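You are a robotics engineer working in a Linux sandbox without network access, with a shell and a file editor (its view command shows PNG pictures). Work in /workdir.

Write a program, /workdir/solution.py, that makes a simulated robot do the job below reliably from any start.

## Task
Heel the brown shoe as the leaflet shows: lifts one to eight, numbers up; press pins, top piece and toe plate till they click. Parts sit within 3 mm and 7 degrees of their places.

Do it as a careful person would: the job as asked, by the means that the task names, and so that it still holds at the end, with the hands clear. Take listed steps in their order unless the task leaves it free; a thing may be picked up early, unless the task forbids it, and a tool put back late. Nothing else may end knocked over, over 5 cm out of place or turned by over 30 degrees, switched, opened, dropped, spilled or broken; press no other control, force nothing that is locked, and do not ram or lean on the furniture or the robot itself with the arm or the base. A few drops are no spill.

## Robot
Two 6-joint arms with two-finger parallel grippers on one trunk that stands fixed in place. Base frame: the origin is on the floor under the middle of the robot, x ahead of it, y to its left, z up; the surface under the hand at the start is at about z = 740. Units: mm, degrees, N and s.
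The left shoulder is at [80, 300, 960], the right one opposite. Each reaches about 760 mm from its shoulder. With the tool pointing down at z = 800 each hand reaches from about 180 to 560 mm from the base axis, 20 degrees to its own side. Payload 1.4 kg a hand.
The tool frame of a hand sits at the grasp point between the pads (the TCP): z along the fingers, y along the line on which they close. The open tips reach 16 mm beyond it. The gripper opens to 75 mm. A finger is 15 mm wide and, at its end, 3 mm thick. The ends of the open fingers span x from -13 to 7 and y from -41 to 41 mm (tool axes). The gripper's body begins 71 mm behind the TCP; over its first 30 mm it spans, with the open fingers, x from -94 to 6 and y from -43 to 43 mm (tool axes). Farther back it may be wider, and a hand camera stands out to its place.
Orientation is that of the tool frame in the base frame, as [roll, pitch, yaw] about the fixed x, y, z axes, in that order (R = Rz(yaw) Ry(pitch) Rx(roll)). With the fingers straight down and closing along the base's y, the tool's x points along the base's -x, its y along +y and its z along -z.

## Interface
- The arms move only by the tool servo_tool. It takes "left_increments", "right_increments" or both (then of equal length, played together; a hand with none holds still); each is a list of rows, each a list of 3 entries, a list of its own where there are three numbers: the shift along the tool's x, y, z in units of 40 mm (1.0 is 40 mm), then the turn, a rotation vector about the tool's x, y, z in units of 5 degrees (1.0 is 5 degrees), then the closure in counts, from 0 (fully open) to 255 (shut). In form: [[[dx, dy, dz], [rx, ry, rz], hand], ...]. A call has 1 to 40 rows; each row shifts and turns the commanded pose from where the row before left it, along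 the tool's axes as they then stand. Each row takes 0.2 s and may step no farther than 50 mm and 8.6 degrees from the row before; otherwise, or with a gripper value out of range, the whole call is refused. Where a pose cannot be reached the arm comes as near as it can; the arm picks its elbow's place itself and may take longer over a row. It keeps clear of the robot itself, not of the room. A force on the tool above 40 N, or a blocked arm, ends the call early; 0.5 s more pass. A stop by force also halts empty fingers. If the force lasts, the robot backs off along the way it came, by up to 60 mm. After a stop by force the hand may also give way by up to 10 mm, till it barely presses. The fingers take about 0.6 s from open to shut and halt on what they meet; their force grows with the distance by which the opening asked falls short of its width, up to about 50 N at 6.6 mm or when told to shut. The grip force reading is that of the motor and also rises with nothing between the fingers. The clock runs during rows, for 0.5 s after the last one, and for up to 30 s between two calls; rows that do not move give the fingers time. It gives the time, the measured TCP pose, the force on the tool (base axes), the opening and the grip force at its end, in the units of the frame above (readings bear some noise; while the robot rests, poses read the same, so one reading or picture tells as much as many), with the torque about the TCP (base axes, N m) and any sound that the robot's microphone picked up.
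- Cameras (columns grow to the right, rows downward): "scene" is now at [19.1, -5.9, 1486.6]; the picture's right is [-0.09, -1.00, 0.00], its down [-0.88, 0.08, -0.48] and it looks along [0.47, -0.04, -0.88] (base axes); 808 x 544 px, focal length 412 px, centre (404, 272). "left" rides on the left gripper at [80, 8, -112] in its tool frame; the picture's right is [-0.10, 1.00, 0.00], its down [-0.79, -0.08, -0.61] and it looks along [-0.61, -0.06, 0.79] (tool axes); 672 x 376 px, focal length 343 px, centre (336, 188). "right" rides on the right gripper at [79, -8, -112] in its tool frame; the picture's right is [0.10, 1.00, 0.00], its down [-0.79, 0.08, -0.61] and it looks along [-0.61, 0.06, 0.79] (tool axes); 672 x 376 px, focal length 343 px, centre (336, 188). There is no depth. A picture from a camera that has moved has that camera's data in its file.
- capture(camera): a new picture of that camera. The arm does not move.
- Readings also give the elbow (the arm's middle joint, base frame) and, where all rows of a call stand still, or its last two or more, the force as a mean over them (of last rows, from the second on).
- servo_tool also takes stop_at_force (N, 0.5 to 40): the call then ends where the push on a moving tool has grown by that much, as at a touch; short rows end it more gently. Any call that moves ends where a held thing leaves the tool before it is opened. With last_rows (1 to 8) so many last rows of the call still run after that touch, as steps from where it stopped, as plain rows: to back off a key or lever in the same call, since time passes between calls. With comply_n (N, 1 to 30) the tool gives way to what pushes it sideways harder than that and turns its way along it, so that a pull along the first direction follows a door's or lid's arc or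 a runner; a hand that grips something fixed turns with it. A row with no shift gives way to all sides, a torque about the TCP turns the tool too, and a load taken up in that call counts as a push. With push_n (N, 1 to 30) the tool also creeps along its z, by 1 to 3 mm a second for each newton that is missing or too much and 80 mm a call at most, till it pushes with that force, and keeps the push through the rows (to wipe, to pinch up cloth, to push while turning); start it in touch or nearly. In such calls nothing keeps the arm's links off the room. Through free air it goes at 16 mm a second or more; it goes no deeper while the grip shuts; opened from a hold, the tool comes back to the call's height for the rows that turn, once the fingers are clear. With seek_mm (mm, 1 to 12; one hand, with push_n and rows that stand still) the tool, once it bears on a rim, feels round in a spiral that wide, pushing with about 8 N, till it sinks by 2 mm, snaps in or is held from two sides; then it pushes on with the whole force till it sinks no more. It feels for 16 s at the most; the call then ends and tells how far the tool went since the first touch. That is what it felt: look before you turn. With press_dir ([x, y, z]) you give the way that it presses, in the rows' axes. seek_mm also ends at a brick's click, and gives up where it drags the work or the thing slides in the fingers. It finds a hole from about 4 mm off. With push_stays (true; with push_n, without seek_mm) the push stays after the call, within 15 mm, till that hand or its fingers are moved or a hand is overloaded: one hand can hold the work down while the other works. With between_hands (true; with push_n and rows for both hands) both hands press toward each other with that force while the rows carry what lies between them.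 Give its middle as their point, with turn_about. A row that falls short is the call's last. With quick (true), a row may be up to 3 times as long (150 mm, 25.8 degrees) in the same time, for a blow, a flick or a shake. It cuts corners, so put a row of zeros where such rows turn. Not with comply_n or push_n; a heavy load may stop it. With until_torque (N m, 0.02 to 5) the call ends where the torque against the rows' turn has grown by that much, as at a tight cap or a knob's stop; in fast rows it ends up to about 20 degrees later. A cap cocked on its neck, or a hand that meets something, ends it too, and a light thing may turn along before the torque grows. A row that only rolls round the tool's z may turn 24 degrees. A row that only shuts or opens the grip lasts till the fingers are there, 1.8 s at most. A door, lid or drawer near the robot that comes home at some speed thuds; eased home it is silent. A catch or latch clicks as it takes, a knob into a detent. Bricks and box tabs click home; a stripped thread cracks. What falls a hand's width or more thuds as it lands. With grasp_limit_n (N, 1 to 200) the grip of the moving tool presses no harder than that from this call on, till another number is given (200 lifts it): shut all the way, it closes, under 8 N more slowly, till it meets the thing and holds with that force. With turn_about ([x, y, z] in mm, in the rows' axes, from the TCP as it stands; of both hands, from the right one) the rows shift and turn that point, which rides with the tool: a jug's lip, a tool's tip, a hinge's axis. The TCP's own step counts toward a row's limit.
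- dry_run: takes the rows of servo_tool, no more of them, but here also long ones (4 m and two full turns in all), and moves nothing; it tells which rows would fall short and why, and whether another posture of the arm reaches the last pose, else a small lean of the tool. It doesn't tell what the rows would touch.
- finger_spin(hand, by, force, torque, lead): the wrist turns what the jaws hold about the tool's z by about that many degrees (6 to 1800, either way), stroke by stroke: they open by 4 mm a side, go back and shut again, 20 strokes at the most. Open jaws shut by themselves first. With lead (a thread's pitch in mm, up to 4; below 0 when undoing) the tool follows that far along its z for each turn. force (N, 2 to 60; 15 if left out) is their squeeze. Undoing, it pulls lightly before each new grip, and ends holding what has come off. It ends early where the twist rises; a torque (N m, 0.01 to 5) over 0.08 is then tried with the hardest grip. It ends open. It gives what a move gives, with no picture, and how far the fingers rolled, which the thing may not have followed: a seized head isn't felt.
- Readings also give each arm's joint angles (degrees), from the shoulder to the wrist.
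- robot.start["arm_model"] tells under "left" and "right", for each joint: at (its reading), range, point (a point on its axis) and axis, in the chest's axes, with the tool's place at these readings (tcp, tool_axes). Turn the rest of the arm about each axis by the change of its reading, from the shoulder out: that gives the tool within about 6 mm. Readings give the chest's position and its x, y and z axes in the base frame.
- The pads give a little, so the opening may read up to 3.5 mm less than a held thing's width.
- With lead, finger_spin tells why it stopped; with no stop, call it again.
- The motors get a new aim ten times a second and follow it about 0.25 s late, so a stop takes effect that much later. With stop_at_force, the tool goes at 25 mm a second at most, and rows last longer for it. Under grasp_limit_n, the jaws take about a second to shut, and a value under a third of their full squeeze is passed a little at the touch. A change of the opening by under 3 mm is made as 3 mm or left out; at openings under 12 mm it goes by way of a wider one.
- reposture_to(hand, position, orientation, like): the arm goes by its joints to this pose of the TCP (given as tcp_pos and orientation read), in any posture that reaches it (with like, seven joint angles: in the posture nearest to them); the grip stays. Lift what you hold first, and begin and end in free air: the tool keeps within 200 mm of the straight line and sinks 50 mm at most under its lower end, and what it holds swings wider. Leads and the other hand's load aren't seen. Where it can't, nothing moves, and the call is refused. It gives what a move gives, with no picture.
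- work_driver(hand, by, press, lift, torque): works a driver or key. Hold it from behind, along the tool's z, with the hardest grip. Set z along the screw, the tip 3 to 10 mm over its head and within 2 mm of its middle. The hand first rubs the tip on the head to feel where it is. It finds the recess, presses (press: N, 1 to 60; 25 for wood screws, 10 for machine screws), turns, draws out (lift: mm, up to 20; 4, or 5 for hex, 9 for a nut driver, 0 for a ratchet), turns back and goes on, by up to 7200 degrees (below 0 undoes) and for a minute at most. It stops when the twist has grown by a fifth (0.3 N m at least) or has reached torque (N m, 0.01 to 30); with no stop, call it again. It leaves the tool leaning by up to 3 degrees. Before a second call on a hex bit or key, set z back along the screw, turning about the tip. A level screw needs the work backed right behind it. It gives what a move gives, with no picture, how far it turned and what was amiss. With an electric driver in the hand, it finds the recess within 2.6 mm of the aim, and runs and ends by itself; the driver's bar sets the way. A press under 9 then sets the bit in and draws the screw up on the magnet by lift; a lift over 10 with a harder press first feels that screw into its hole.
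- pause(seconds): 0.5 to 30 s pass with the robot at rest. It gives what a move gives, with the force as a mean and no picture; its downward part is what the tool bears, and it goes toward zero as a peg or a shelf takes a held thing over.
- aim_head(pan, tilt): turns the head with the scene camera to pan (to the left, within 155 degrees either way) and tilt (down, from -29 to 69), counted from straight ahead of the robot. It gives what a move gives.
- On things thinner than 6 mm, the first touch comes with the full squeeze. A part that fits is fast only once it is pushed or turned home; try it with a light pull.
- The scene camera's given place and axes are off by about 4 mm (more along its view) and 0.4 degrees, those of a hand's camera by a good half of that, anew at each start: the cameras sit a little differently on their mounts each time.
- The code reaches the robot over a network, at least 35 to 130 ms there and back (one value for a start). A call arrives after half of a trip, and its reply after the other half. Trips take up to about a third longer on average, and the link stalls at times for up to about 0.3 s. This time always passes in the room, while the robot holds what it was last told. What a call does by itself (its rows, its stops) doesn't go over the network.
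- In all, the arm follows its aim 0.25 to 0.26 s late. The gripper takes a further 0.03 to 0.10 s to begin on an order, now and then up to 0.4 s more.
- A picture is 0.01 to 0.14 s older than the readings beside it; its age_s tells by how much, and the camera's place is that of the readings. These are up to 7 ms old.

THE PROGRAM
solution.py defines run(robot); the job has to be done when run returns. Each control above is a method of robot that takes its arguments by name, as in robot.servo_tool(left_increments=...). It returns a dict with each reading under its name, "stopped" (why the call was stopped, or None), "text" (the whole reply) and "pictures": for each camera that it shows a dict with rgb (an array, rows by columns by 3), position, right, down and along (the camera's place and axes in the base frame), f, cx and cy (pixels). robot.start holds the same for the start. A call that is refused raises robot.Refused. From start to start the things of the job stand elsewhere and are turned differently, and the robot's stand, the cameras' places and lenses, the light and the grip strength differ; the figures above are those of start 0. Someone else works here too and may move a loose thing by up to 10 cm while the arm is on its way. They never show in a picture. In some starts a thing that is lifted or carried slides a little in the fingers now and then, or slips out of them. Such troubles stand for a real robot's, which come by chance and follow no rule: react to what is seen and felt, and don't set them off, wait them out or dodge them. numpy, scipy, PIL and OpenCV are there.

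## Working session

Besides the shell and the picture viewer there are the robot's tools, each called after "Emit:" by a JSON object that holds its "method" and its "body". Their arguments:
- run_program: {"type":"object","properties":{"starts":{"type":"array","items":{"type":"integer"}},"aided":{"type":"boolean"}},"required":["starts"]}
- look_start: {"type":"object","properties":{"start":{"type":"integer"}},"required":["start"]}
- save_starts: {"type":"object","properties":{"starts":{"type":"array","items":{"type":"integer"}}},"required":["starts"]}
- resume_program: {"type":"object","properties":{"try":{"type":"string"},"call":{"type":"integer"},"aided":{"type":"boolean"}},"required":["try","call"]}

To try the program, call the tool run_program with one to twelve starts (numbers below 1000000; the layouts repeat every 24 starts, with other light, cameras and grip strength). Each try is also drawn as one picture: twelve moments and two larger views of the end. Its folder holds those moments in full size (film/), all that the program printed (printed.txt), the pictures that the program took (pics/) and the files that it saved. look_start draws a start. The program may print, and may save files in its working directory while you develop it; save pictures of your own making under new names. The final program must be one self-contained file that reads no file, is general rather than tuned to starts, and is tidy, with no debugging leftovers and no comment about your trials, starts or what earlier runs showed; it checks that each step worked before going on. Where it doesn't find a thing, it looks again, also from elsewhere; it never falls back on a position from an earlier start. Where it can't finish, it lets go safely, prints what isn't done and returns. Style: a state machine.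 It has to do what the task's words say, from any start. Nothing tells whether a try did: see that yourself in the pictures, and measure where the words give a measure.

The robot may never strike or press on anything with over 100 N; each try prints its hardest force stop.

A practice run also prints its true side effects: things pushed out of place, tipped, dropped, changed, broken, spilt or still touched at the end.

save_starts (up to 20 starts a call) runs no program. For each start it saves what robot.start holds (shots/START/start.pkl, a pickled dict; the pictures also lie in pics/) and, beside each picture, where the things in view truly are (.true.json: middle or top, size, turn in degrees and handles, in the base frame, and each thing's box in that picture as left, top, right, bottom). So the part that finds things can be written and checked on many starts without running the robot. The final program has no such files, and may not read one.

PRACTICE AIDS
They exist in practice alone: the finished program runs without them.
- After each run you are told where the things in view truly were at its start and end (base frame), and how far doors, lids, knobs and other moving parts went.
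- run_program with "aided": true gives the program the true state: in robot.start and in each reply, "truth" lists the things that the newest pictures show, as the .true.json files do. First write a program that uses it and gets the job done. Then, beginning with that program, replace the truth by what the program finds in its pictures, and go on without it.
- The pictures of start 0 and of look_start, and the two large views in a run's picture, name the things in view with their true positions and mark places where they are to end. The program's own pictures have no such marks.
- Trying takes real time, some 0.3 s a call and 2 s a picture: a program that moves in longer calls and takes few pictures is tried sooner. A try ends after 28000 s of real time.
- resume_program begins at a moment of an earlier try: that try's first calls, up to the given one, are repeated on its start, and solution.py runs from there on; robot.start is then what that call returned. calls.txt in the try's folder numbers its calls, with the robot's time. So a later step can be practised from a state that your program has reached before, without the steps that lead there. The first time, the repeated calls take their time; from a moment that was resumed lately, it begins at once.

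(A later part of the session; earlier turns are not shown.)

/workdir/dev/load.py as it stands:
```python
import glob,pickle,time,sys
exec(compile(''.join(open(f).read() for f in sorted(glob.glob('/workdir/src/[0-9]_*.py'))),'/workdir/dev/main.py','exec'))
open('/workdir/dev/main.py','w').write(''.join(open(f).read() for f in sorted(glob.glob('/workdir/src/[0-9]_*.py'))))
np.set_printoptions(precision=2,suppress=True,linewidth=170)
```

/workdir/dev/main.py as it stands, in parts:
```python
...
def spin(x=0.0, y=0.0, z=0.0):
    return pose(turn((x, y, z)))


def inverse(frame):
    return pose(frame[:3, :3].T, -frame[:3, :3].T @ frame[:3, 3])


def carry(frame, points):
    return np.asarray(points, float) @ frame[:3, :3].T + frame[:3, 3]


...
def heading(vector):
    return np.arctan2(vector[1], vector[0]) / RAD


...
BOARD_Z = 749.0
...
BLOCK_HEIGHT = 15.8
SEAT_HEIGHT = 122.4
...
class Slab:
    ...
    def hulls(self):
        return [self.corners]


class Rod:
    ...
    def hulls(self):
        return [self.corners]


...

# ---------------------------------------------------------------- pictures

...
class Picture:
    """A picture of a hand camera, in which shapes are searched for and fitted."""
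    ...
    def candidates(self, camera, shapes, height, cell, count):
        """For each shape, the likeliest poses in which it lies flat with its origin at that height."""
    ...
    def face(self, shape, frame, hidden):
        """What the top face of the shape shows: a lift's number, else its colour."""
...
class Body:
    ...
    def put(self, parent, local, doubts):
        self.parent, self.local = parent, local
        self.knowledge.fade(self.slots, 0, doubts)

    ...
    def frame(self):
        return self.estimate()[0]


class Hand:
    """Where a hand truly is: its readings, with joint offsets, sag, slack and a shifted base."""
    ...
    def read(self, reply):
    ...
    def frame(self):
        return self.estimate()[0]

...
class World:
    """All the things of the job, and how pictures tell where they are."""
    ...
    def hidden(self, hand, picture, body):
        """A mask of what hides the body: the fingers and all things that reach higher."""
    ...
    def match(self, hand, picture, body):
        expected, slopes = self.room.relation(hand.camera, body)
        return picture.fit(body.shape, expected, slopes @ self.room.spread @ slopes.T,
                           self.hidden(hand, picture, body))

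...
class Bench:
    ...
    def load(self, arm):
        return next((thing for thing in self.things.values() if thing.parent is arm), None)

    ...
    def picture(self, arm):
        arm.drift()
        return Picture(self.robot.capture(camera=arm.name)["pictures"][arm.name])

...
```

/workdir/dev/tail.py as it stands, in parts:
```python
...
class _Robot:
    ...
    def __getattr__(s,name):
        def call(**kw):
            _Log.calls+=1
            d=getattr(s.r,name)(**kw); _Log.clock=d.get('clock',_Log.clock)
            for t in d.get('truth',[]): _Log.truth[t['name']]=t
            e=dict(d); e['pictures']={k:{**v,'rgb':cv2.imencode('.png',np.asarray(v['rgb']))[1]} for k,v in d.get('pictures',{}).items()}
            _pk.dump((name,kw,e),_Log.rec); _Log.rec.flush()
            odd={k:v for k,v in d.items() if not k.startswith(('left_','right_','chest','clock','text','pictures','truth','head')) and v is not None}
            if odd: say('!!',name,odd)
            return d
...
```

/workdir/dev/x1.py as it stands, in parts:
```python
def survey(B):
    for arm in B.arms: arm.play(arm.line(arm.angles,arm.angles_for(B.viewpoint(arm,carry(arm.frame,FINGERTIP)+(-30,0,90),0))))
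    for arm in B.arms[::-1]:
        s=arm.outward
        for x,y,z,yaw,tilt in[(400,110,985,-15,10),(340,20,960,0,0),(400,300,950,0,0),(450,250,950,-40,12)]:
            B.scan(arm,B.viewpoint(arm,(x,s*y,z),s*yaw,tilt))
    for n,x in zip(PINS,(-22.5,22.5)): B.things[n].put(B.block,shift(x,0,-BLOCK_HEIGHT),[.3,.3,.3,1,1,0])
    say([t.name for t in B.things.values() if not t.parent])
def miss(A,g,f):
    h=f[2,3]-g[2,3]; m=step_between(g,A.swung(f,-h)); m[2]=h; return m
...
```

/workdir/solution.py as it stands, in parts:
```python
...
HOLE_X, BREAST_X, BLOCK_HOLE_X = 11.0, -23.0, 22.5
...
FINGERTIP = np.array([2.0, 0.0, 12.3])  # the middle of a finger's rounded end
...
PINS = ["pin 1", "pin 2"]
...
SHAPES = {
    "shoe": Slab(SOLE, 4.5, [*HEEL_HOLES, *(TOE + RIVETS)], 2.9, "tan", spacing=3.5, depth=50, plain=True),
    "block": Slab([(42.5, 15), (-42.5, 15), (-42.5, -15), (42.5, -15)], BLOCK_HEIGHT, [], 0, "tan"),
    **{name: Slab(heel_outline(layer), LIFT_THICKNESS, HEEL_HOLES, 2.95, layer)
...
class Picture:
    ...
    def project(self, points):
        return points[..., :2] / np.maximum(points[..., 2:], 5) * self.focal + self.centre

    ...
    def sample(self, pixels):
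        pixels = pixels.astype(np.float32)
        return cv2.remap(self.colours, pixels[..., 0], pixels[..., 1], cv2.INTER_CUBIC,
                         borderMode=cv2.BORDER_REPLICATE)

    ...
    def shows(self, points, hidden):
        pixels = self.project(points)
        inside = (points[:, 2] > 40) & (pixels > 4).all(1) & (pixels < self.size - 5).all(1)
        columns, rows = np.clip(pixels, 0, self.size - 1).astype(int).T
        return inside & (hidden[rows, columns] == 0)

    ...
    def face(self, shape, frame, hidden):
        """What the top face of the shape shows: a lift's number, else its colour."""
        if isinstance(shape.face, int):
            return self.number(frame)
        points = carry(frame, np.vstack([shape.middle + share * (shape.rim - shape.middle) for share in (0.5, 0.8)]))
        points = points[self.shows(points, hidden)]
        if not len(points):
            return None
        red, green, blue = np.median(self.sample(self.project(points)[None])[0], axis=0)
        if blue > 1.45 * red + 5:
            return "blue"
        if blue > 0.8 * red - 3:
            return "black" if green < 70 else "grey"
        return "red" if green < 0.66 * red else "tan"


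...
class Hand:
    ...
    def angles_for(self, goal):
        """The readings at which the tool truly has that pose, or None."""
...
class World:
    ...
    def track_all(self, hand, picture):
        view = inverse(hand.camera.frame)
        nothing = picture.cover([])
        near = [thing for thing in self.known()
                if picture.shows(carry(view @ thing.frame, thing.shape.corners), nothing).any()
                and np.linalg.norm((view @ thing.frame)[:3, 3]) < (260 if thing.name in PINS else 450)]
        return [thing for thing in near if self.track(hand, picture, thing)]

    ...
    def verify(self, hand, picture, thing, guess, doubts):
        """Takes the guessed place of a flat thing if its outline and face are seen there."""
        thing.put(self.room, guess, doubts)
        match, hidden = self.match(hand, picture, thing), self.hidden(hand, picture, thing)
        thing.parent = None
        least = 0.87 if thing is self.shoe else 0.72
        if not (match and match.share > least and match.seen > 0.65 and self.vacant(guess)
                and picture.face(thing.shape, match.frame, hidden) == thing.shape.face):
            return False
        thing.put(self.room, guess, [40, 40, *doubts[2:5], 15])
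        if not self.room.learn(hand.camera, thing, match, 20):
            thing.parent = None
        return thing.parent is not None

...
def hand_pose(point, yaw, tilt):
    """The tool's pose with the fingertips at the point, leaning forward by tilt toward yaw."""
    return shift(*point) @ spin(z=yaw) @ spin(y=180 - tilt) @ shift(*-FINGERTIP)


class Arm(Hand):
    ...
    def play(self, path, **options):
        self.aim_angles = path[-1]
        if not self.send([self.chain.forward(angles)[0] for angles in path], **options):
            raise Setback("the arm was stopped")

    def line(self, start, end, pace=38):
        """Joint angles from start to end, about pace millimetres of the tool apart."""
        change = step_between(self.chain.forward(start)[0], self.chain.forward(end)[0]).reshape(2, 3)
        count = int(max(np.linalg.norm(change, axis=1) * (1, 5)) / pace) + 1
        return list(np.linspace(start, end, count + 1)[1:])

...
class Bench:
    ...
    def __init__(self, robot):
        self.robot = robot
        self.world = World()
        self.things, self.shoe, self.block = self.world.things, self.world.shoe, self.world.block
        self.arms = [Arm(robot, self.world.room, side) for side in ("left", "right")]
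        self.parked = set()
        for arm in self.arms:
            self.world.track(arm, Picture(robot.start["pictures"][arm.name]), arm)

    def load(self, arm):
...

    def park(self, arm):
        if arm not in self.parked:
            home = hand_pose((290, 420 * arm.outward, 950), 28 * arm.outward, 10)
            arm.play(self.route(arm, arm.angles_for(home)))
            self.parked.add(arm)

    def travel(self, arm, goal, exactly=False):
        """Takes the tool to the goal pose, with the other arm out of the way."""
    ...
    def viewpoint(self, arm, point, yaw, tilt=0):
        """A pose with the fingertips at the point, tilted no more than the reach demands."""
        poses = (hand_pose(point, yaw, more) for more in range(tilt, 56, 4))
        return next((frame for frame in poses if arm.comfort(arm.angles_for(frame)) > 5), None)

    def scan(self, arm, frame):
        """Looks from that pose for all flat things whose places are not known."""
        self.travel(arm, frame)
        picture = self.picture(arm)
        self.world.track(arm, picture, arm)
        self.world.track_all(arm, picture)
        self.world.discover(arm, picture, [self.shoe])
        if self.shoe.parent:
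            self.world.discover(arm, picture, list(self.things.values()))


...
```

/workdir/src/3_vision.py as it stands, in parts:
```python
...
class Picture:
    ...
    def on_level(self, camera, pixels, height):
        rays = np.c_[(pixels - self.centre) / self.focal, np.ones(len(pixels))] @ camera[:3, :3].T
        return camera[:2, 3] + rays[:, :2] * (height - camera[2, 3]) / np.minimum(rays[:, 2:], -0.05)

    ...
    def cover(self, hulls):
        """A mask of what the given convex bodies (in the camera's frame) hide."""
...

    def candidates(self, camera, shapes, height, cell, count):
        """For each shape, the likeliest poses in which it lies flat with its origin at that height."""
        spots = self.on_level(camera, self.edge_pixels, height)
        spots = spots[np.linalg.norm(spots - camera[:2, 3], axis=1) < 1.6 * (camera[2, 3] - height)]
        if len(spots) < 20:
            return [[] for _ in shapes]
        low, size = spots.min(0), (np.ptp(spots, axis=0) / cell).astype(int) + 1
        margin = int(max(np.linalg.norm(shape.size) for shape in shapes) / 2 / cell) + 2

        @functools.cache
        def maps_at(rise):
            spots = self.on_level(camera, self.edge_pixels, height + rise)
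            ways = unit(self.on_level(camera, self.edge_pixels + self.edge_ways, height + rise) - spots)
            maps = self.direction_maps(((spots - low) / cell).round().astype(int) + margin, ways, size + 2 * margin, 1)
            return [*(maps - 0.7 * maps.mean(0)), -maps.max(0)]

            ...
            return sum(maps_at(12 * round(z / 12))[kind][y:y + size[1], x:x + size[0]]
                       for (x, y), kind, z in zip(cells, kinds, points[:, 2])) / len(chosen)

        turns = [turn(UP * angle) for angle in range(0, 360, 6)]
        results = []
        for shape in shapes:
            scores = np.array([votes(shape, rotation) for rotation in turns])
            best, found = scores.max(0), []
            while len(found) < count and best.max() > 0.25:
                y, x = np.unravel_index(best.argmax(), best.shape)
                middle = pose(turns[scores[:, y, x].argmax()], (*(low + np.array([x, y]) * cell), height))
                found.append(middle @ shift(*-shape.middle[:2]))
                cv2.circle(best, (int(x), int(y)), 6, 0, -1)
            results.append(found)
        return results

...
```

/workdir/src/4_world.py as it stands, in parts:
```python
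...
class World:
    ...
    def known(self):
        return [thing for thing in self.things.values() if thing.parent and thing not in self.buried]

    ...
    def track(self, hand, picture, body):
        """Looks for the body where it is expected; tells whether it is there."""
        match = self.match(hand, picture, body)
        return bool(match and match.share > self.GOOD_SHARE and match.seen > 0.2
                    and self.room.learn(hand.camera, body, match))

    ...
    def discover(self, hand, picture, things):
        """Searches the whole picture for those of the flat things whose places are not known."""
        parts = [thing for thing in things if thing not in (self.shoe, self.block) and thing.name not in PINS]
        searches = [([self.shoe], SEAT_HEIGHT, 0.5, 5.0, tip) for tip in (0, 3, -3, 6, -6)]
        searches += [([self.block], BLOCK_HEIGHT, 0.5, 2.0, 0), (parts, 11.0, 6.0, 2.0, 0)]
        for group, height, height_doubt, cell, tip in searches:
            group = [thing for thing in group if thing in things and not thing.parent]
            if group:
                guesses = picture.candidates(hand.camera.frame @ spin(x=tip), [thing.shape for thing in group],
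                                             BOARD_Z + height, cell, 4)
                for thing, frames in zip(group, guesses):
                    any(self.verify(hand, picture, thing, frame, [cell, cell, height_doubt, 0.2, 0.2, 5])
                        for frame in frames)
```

View /workdir/runs/008_start6/film.png

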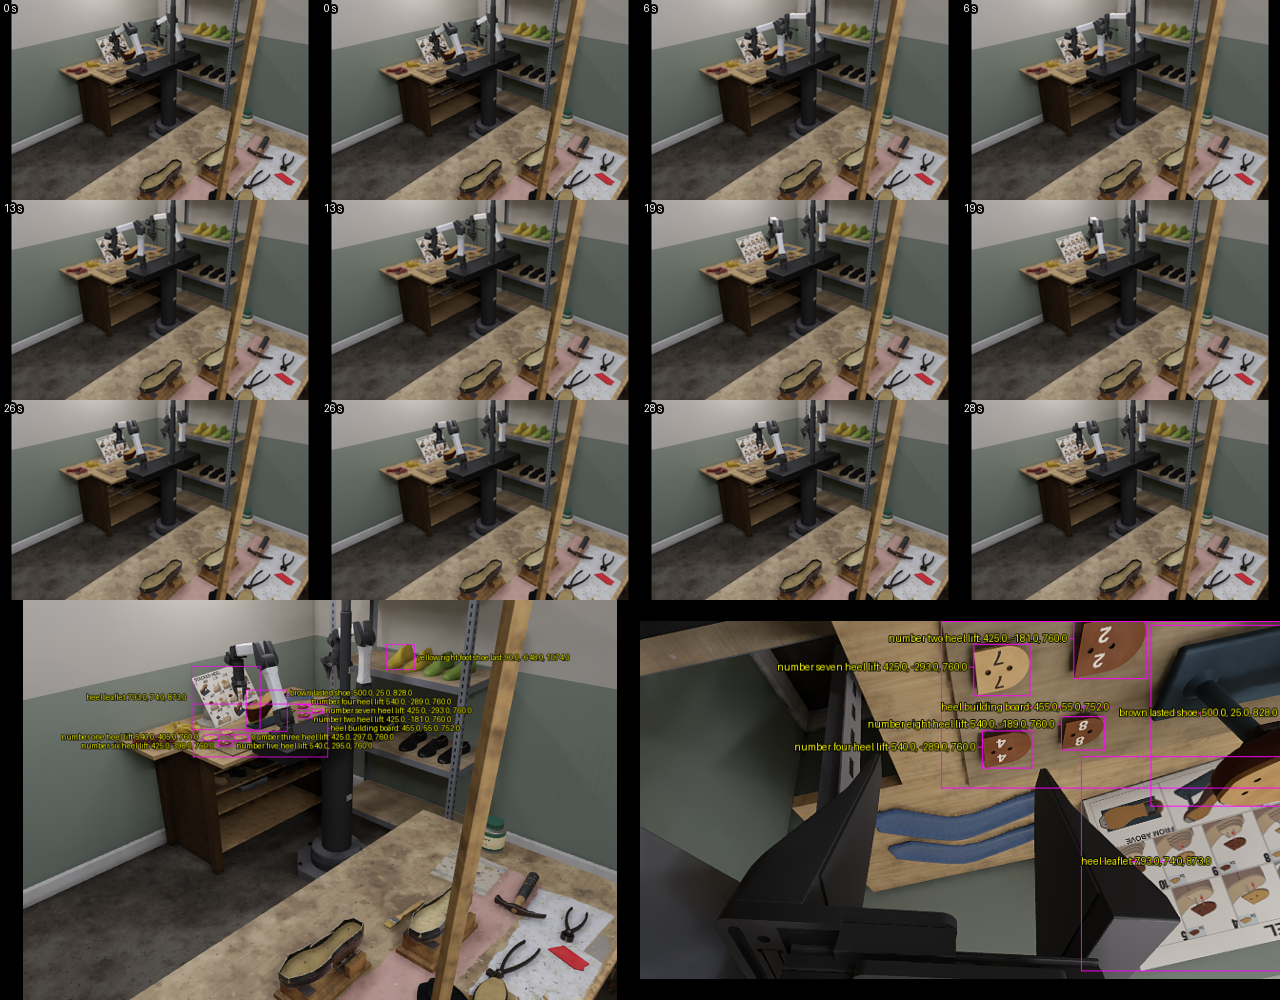

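```bash
cd /workdir; cat > dev/sh.py <<'E'
import sys,cv2,glob,numpy as np
# sh.py run ids [cols scale x0 x1 y0 y1]
d=glob.glob('/workdir/runs/'+sys.argv[1])[0]; ids=[int(x) for x in sys.argv[2].split(',')]; a=[float(x) for x in sys.argv[3:]]; a+=[2,.5,0,1344,0,578][len(a):]; cols=int(a[0]); x0,x1,y0,y1=map(int,a[2:])
I=[]
for i in ids:
    im=cv2.resize(cv2.imread(f'{d}/o{i:03d}.jpg')[y0:y1,x0:x1],None,fx=a[1],fy=a[1],interpolation=cv2.INTER_AREA); cv2.putText(im,str(i),(3,16),0,.55,(0,255,255),2); I.append(im)
while len(I)%cols: I.append(I[0]*0)
cv2.imwrite('/workdir/v/s.png',np.vstack([np.hstack(I[i:i+cols]) for i in range(0,len(I),cols)]))
E
python dev/sh.py '008*' 5,7,14,16
```

```text
(no output)
```

View /workdir/v/s.png

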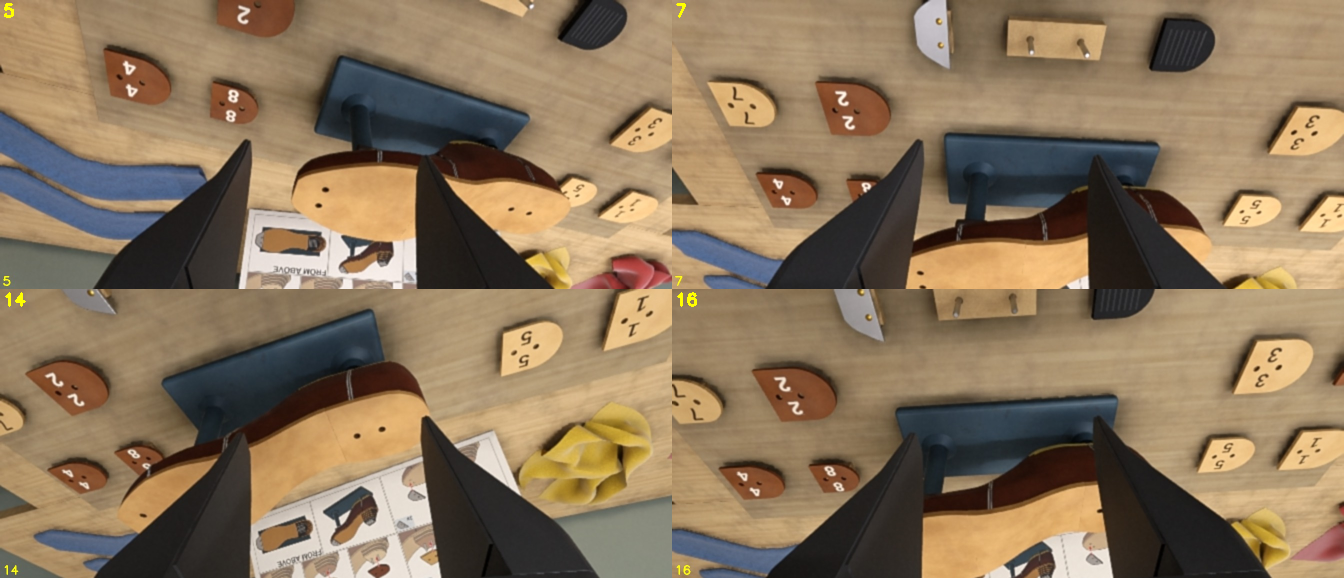

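```bash
cd /workdir; cat >> dev/load.py <<'E'
def rec(run):
    f=open(glob.glob('/workdir/runs/'+run)[0]+'/rec.pkl','rb'); out=[pickle.load(f)]
    try:
        while 1: out.append(pickle.load(f))
    except EOFError: pass
    for n,k,d in out[1:]:
        for p in d['pictures'].values(): p['rgb']=cv2.imdecode(p['rgb'],1)
    return out
E
cat > dev/c2.py <<'E'
from load import *
R=rec('008*'); S=R[0]
for i in (5,7,14,16,20):
    W=World(); side=R[i][1]['camera']; h=Hand(W.room,S,side); h.read(R[i-1][2]); P=Picture(R[i][2]['pictures'][side]); print(i,h.camera.frame[:3,3],h.angles)
    for tip in(0,3,-3,6,-6):
      for f in P.candidates(h.camera.frame@spin(x=tip),[W.shoe.shape],871.4,5,4)[0]:
        W.shoe.put(W.room,f,[5,5,.5,.2,.2,5]); m=W.match(h,P,W.shoe); print('  ',tip,f[:3,3],heading(f[:3,0]),m and np.array(m[3:]),m and P.face(W.shoe.shape,m.frame,W.hidden(h,P,W.shoe)))
print(R[12][2]['text'])
E
python dev/c2.py
```

```text
5 [ 305.71 -146.51 1095.63] [28.34 27.08 65.33 77.66 91.97 12.75]
   -3 [719.44 222.52 871.4 ] 48.0 None None
   -3 [555.01  64.78 871.4 ] -138.0 None None
   -3 [639.44 132.52 871.4 ] 48.0 [0.37 0.57] tan
   -6 [580.54  94.24 871.4 ] -144.00000000000003 None None
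7 [ 253.35  -29.32 1079.12] [41.64 33.44 62.05 81.31 92.26 41.06]
14 [ 303.58  144.35 1095.33] [28.91 26.83 66.07 77.09 92.1  13.4 ]
   0 [493.32   6.5  871.4 ] 132.0 [0.47 0.35] grey
   -3 [524.56 -17.78 871.4 ] 132.0 [0.62 0.32] grey
   -3 [544.56 -42.78 871.4 ] 132.0 [0.63 0.18] tan
   -6 [571.13 -58.09 871.4 ] 132.0 [0.61 0.2 ] tan
   -6 [591.13 -83.09 871.4 ] 132.0 None None
   -6 [551.13 -33.09 871.4 ] 132.0 [0.58 0.34] grey
16 [ 253.31   29.94 1081.29] [41.66 33.26 62.03 81.15 92.33 41.36]
20 [ 373.02  322.17 1054.78] [  7.87  25.86  76.54  68.71  84.2  -30.71]
clock: 16.5
left_tcp_pos: [288.2, 420.8, 961.1]
left_orientation: [179.6, 9.7, -152.4]
left_force: [2.4, 1.6, 0.5]
left_ft_torque: [0.0, 0.03, -0.01]
left_opening: 74.9
left_finger_force: 0.1
left_joint angles: [-27.6, -2.3, 0.0, 110.2, 62.4, 90.4, -0.1]
left_elbow: [68.0, 304.2, 1223.9]
right_tcp_pos: [336.4, -372.0, 966.9]
right_orientation: [172.1, 15.9, 166.6]
right_force: [18.3, 22.9, 5.7]
right_ft_torque: [-1.54, 0.18, 1.42]
right_opening: 73.7
right_finger_force: 0.1
right_joint angles: [-19.2, -1.5, 0.0, 108.7, 57.7, 80.5, -5.7]
right_elbow: [71.9, -303.9, 1224.1]
right joints allow a turn about the tool's z of: [120.0, -120.0]
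the right forearm leant on something, up to 19 N
chest position: [0.3, 1.0, 960.2]
chest axes: [[1.0, 0.0, -0.0006], [0.0, 1.0, -0.0009], [0.0006, 0.0009, 1.0]]
```

```bash
cd /workdir; python - <<'E'
s=open('src/3_vision.py').read()
s=s.replace("def candidates(self, camera, shapes, height, cell, count):","def candidates(self, camera, hidden, shapes, height, cell, count=4):")
s=s.replace('''        spots = self.on_level(camera, self.edge_pixels, height)
        spots = spots[np.linalg.norm(spots - camera[:2, 3], axis=1) < 1.6 *''','''        free = hidden[self.edge_pixels[:, 1], self.edge_pixels[:, 0]] == 0
        pixels, onward = self.edge_pixels[free], (self.edge_pixels + self.edge_ways)[free]
        spots = self.on_level(camera, pixels, height)
        spots = spots[np.linalg.norm(spots - camera[:2, 3], axis=1) < 1.7 *''')
s=s.replace("self.on_level(camera, self.edge_pixels, height + rise)","self.on_level(camera, pixels, height + rise)").replace("self.on_level(camera, self.edge_pixels + self.edge_ways, height + rise)","self.on_level(camera, onward, height + rise)").replace("best.max() > 0.25","best.max() > 0.15")
open('src/3_vision.py','w').write(s)
s=open('src/4_world.py').read()
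s=s.replace('''        searches = [([self.shoe], SEAT_HEIGHT, 0.5, 5.0, tip) for tip in (0, 3, -3, 6, -6)]
        searches += [([self.block], BLOCK_HEIGHT, 0.5, 2.0, 0), (parts, 11.0, 6.0, 2.0, 0)]
''','''        searches = [(parts, 11.0, 6.0, 2.0, 0), ([self.block], BLOCK_HEIGHT, 0.5, 2.0, 0)]
        searches += [([self.shoe], SEAT_HEIGHT, 0.5, 5.0, tip) for tip in (0, 2, -2, 4, -4)]
        hidden = picture.cover([carry(inverse(hand.camera.frame) @ hand.frame, hull) for hull in hand.shape.hulls()])
''').replace('''spin(x=tip), [thing.shape for thing in group],
                                             BOARD_Z + height, cell, 4)''','''spin(x=tip), hidden,
                                             [thing.shape for thing in group], BOARD_Z + height, cell)''')
open('src/4_world.py','w').write(s)
s=open('dev/tail.py').read().replace("'head')) and v is not None","'head','taken')) and 'joints allow' not in k and v is not None"); open('dev/tail.py','w').write(s)
E
cat > dev/c2.py <<'E'
from load import *
R=rec('008*'); S=R[0]
for i in (5,7,14,16,20):
    W=World(); side=R[i][1]['camera']; h=Hand(W.room,S,side); h.read(R[i-1][2]); P=Picture(R[i][2]['pictures'][side])
    W.discover(h,P,list(W.things.values())); print(i,[t.name for t in W.known()])
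for st in range(24):
    S=pickle.load(open(f'shots/{st}/start.pkl','rb')); W=World()
    for side in('left','right'):
        h=Hand(W.room,S,side); P=Picture(S['pictures'][side]); ok=W.track(h,P,h); W.discover(h,P,list(W.things.values()))
        if not ok: print('no fingers')
    print(st,' '.join('%s(%.0f,%.0f)'%(t.name[-1],*t.frame[:2,3]) for t in W.known()))
E
python dev/c2.py
```

```text
5 ['shoe', 'lift 3', 'lift 4', 'lift 8', 'top piece']
7 ['block', 'lift 2', 'lift 4', 'lift 5', 'lift 7', 'top piece', 'toe plate']
14 ['shoe', 'lift 2', 'lift 4', 'lift 5', 'lift 8', 'top piece']
16 ['block', 'lift 1', 'lift 2', 'lift 3', 'lift 4', 'lift 5', 'lift 8', 'toe plate']
20 ['block', 'lift 5', 'toe plate']
0 k(577,304) 1(540,291) 2(418,-285) 3(423,188) 6(425,294) 7(424,-391) 8(533,-279)
1 2(378,-192) 3(384,294) 4(496,-294) 5(499,290) 6(386,398) 7(380,-298)
2 3(479,289) 4(594,-302) 5(594,287) 7(477,-297) e(397,128) e(409,-81)
3 1(592,346) 3(478,239) 4(597,-341) 5(593,241) 7(481,-342) 8(597,-235) e(399,76) e(399,-133)
4 k(402,-86) 1(592,302) 2(476,-294) 6(477,300) 8(592,-297) e(399,-188)
5 1(594,334) 4(592,-356) 5(587,229) 6(480,342) 7(477,-350) 8(598,-251) e(381,80) e(409,-136)
6 2(416,-185) 3(426,292) 4(538,-283) 5(541,286) 6(432,397) 7(422,-290)
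7 1(596,337) 4(596,-334) 5(593,232) 6(482,343) 7(480,-339) 8(590,-228) e(390,-133)
8 2(379,-189) 3(383,291) 4(496,-291) 5(497,296) 7(381,-294)
9 k(478,501) 2(421,-185) 3(429,296) 4(541,-285) 5(544,300) 6(425,401) 7(425,-291)
10 k(350,-136) 1(543,245) 2(416,-346) 3(429,139) 6(429,246) 7(410,-452)
11 k(505,528) 2(429,-142) 3(421,339) 4(549,-245) 5(537,339) 6(421,444) 7(431,-249)
12 2(430,-235) 3(432,246) 4(545,-341) 5(547,256) 6(423,351) 7(429,-341) 8(548,-235)
13 k(586,303) 1(548,338) 2(430,-237) 3(426,240) 4(546,-344) 6(432,346) 7(429,-343) 8(550,-237)
14 1(550,298) 2(425,-287) 3(438,190) 6(435,296) 7(429,-393) 8(541,-283)
15 3(479,290) 4(593,-280) 5(594,291) 7(479,-287) e(403,126) e(390,-77)
16 3(485,299) 5(599,302) 7(469,-293) e(412,133) e(390,-80)
17 1(595,330) 4(595,-347) 5(589,225) 6(481,338) 7(479,-346) 8(597,-241) e(385,74) e(401,-136)
18 2(387,-188) 3(378,292) 4(494,-302) 5(492,287) 6(382,397) 7(379,-294)
19 k(404,-134) 1(593,240) 3(478,135) 6(479,241) 7(471,-450) 8(593,-349) e(401,-236)
20 1(591,355) 2(487,-238) 3(480,245) 4(601,-348) 5(595,250) 6(475,350) e(407,79) e(411,-130)
21 k(581,250) 1(541,295) 2(427,-288) 3(427,189) 6(426,295) 7(430,-394) 8(542,-286)
22 k(582,267) 1(539,248) 2(423,-336) 3(425,141) 6(423,248) 7(427,-443) 8(538,-333)
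23 1(540,241) 2(426,-335) 3(421,139) 6(424,246) 7(435,-441) 8(541,-326)
```

```bash
cd /workdir; cat > dev/ed.py <<'E'
import glob
def ed(n,*pairs):
    f=glob.glob(f'/workdir/src/{n}_*.py')[0] if isinstance(n,int) else '/workdir/'+n; s=open(f).read()
    for a,b in zip(pairs[::2],pairs[1::2]):
        if isinstance(a,tuple):
            i=s.index(a[0]); j=s.index(a[1],i+1) if a[1] else len(s); s=s[:i]+b+s[j:]
        else:
            assert a in s,('missing',a); s=s.replace(a,b)
    open(f,'w').write(s)
E
python - <<'E'
import sys; sys.path.insert(0,'dev')
from ed import ed
ed(2,'BLOCK_HEIGHT, [], 0, "tan"),','BLOCK_HEIGHT,\n                  [(-BLOCK_HOLE_X, 0, 0), (BLOCK_HOLE_X, 0, 0)], 3.2, "tan, drilled"),','2.9, "tan",','2.9, "tan, drilled",')
ed(3,'''        return "red" if green < 0.66 * red else "tan"''','''        if green < 0.66 * red:
            return "red"
        holes = carry(frame, np.reshape([ring.mean(0) for ring, _ in shape.marks], (-1, 3)))
        holes = self.project(holes[self.shows(holes, hidden)])
        return "tan, drilled" if len(holes) > 1 and self.sample(holes[None])[..., 0].max() < 0.85 * red else "tan"''')
ed(4,"least = 0.87 if thing is self.shoe else 0.72","least = {self.shoe: 0.87, self.block: 0.8}.get(thing, 0.72)")
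ed(6,'''            home = hand_pose((290, 420 * arm.outward, 950), 28 * arm.outward, 10)
''','''            home = hand_pose((290, arm.outward * np.clip(self.extent[arm] - 40, 200, 350), 960), 0, 10)
''','''    def park(self, arm):
''','''    def park(self, arm):
        """Draws the arm back to its side, but not beyond the things, where furniture may stand."""
''','''        for arm in self.arms:
            self.world.track(arm, Picture(robot.start["pictures"][arm.name]), arm)
''','''        self.extent = dict.fromkeys(self.arms, 0)
''',('    def scan(',None),'''    def study(self, arm, picture):
        """Learns from the picture and searches it for all flat things whose places are not known."""
        self.world.track(arm, picture, arm)
        self.world.track_all(arm, picture)
        self.world.discover(arm, picture, list(self.things.values()))

    def scan(self, arm, frame):
        self.travel(arm, frame)
        self.study(arm, self.picture(arm))


''')
ed('dev/x1.py',('    for arm in B.arms: arm.play','    for n,x in zip(PINS'),'''    for arm in B.arms:
        B.study(arm,Picture(B.robot.start['pictures'][arm.name])); B.extent[arm]=max(arm.outward*t.frame[1,3] for t in B.world.known())
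        arm.play(arm.line(arm.angles,arm.angles_for(B.viewpoint(arm,carry(arm.frame,FINGERTIP)+(-30,0,90),0))))
    for arm in B.arms[::-1]:
        s=arm.outward
        for x,y,z,yaw,tilt in[(430,200,960,-10,5),(340,40,960,0,0),(440,90,980,-15,10)]:
            B.scan(arm,B.viewpoint(arm,(x,s*y,z),s*yaw,tilt))
''')
E
python dev/c2.py | grep -o -e '^[0-9]* k([-0-9,]*)' -e '.*\[.*' | tr '\n' ' '; cat src/[1-6]_*.py dev/x1.py dev/tail.py > solution.py; python dev/mock.py 6 12
```

```text
5 ['shoe', 'lift 3', 'lift 4', 'lift 8', 'top piece'] 7 ['block', 'lift 2', 'lift 4', 'lift 5', 'lift 7', 'top piece', 'toe plate'] 14 ['shoe', 'lift 2', 'lift 4', 'lift 5', 'lift 8', 'top piece'] 16 ['lift 1', 'lift 2', 'lift 3', 'lift 4', 'lift 5', 'lift 8', 'toe plate'] 20 ['block', 'lift 5', 'toe plate'] 10 k(350,-136) 19 k(405,-134) Traceback (most recent call last):
  File "/workdir/dev/mock.py", line 87, in <module>
    for a in sys.argv[1:]: go(int(a))
                           ~~^^^^^^^^
  File "/workdir/dev/mock.py", line 84, in go
    d=f'/tmp/mock{st}'; os.system(f'rm -rf {d}; mkdir -p {d}'); os.chdir(d); M=Mock(st,fault); t=time.time()
                                                                               ~~~~^^^^^^^^^^
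  File "/workdir/dev/mock.py", line 13, in __init__
    s.t=0; s.n=0; s.np=0; s.done=set(); s.text=''; s.start={**S,**s.reply(),'pictures':{k:s.shot(k) for k in s.H}}
                                                                                          ~~~~~~^^^
  File "/workdir/dev/mock.py", line 75, in shot
    col=np.array({'tan':(185,145,85),'black':(30,30,33),'grey':(130,130,135)}.get(S.face) or((130,65,40),(215,180,120))[S.face%2])
                                                                                                                        ~~~~~~^~
TypeError: not all arguments converted during string formatting
```

```bash
cd /workdir; sed -i "s/{'tan':/{'tan, drilled':/" dev/mock.py; python dev/mock.py 6
```

```text
yaw,tilt)
                               ^^^^^^^^^
  File "/workdir/solution.py", line 593, in frame
    return self.estimate()[0]
           ~~~~~~~~~~~~~^^
  File "/workdir/solution.py", line 586, in estimate
    origin, slopes = self.parent.estimate()
                     ~~~~~~~~~~~~~~~~~~~~^^
  File "/workdir/solution.py", line 586, in estimate
    origin, slopes = self.parent.estimate()
                     ^^^^^^^^^^^^^^^^^^^^
AttributeError: 'NoneType' object has no attribute 'estimate'

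mock 6 done 0 calls 11 pics 6 sim 15 real 5
```

```bash
cd /workdir; sed -i "s/(340,40,960,0,0)/(300,50,950,0,0)/" dev/x1.py; cat src/[1-6]_*.py dev/x1.py dev/tail.py > solution.py; python dev/mock.py 6; grep -v settle /tmp/mock6/log.txt | head -22 | cut -c1-100
```

```text
mock 6 done 2 calls 67 pics 34 sim 128 real 9
[0 0] look l 
[0 0] found lift 3 [421.71 286.1  760.46] 90.2
[0 0] found lift 5 [536.81 287.37 759.61] 90.1
[0 0] found lift 6 [422.38 392.19 760.4 ] 90.1
[1 1] look r 
[1 1] found lift 2 [ 424.09 -191.48  760.52] 89.7
[1 1] found lift 4 [ 537.66 -296.17  759.89] 90.0
[1 1] found lift 7 [ 423.77 -296.35  760.36] 89.7
[5 5] look r L2:1.00/0.69 L4:1.00/1.00
[5 5] found lift 8 [ 536.81 -191.26  760.87] 89.9
[7 7] look r L2:1.00/0.65 L7:1.00/1.00
[7 7] found lift 1 [537.36 389.42 759.73] 89.7
[7 7] found top piece [344.3  126.9  762.35] 90.0
[7 7] found toe plate [343.54 -90.39 760.23] 89.8
[7 7] found block [343.45  11.09 764.76] -90.1
[9 8] look r L4:1.00/0.36 L8:1.00/0.97
[9 8] found shoe [497.3  115.13 871.16] 90.1
[12 12] look l shoe:1.00/0.52[ 1.5 -1.3 -2.9  0.2 -0.   0.1] L1:1.00/1.00 L5:1.00/1.00
[14 14] look l shoe:1.00/0.26[ 0.5 -0.  -0.2 -0.1 -0.1 -0.1] block:0.93/1.00 L2:1.00/1.00 L3:1.00/1.
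[16 16] look l shoe:1.00/0.85[ 0.1 -0.6 -0.8  0.  -0.  -0.1] L5:1.00/0.33
[16 16] []
[19 20] look l ~shoe:1.00/0.19[-0.4 -0.2 -1.1  0.1 -0.1 -0.1] block:1.00/0.69 L2:0.98/1.00 L7:1.00/1
```

Emit:
{"method": "run_program", "body": {"starts": [6], "aided": true}}

```text
start 6: the program ran to its end; ended at 201 s after 125 calls; force stops 0; side effects: none; picture: runs/009_start6/film.png
truly, at the start (base frame, mm): number one heel lift middle [540.0, 405.0, 760.0], turned -90.0 degrees; number two heel lift middle [425.0, -181.0, 760.0], turned -90.0 degrees; number three heel lift middle [425.0, 297.0, 760.0], turned -90.0 degrees; number four heel lift middle [540.0, -289.0, 760.0], turned -90.0 degrees; number five heel lift middle [540.0, 295.0, 760.0], turned -90.0 degrees; number six heel lift middle [425.0, 398.0, 760.0], turned -90.0 degrees; number seven heel lift middle [425.0, -293.0, 760.0], turned -90.0 degrees; number eight heel lift middle [540.0, -189.0, 760.0], turned -90.0 degrees; rubber top piece middle [345.0, 130.0, 762.0], turned -90.0 degrees; toe plate middle [344.0, -97.0, 757.0], turned -90.0 degrees; heel building board middle [455.0, 55.0, 752.0], turned -90.0 degrees; brown lasted shoe middle [500.0, 25.0, 828.0], turned -90.0 degrees; blue sock middle [706.0, -369.0, 743.0], its own corners (two of the hem, then the upper outer ends) [[647.0, -511.0, 745.0], [777.0, -379.0, 744.0], [722.0, -205.0, 745.0], [664.0, -227.0, 748.0]], the middle of its top edge [693.0, -389.0, 743.0], 100% lying open; right-foot sandal sole middle [555.0, 260.0, 524.0], turned 90.0 degrees; right-foot cork footbed middle [555.0, 392.0, 514.0], turned 90.0 degrees; yellow duster middle [783.0, 409.0, 756.0], its own corners [[884.0, 457.0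, 741.0], [858.0, 344.0, 741.0], [793.0, 309.0, 771.0], [671.0, 414.0, 741.0]], 36% lying open
truly, at the end (base frame, mm): number one heel lift middle [500.0, 127.0, 874.0], turned -90.0 degrees; number two heel lift middle [425.0, -181.0, 760.0], turned -90.0 degrees; number three heel lift middle [499.0, 125.0, 879.0], turned -90.0 degrees; number four heel lift middle [540.0, -289.0, 760.0], turned -90.0 degrees; number five heel lift middle [540.0, 295.0, 760.0], turned -90.0 degrees; number six heel lift middle [425.0, 398.0, 760.0], turned -90.0 degrees; number seven heel lift middle [425.0, -293.0, 760.0], turned -90.0 degrees; number eight heel lift middle [540.0, -189.0, 760.0], turned -90.0 degrees; heel pin middle [500.0, 127.0, 887.0], turned -88.0 degrees; heel pin middle [499.0, 105.0, 887.0], turned -89.0 degrees; toe plate middle [344.0, -97.0, 757.0], turned -90.0 degrees; brown lasted shoe middle [500.0, 25.0, 828.0], turned -90.0 degrees; heel building board middle [455.0, 55.0, 752.0], turned -90.0 degrees; heel leaflet middle [793.0, 74.0, 873.0], turned -81.0 degrees; sandal jig middle [565.0, 55.0, 519.0], turned 90.0 degrees
```

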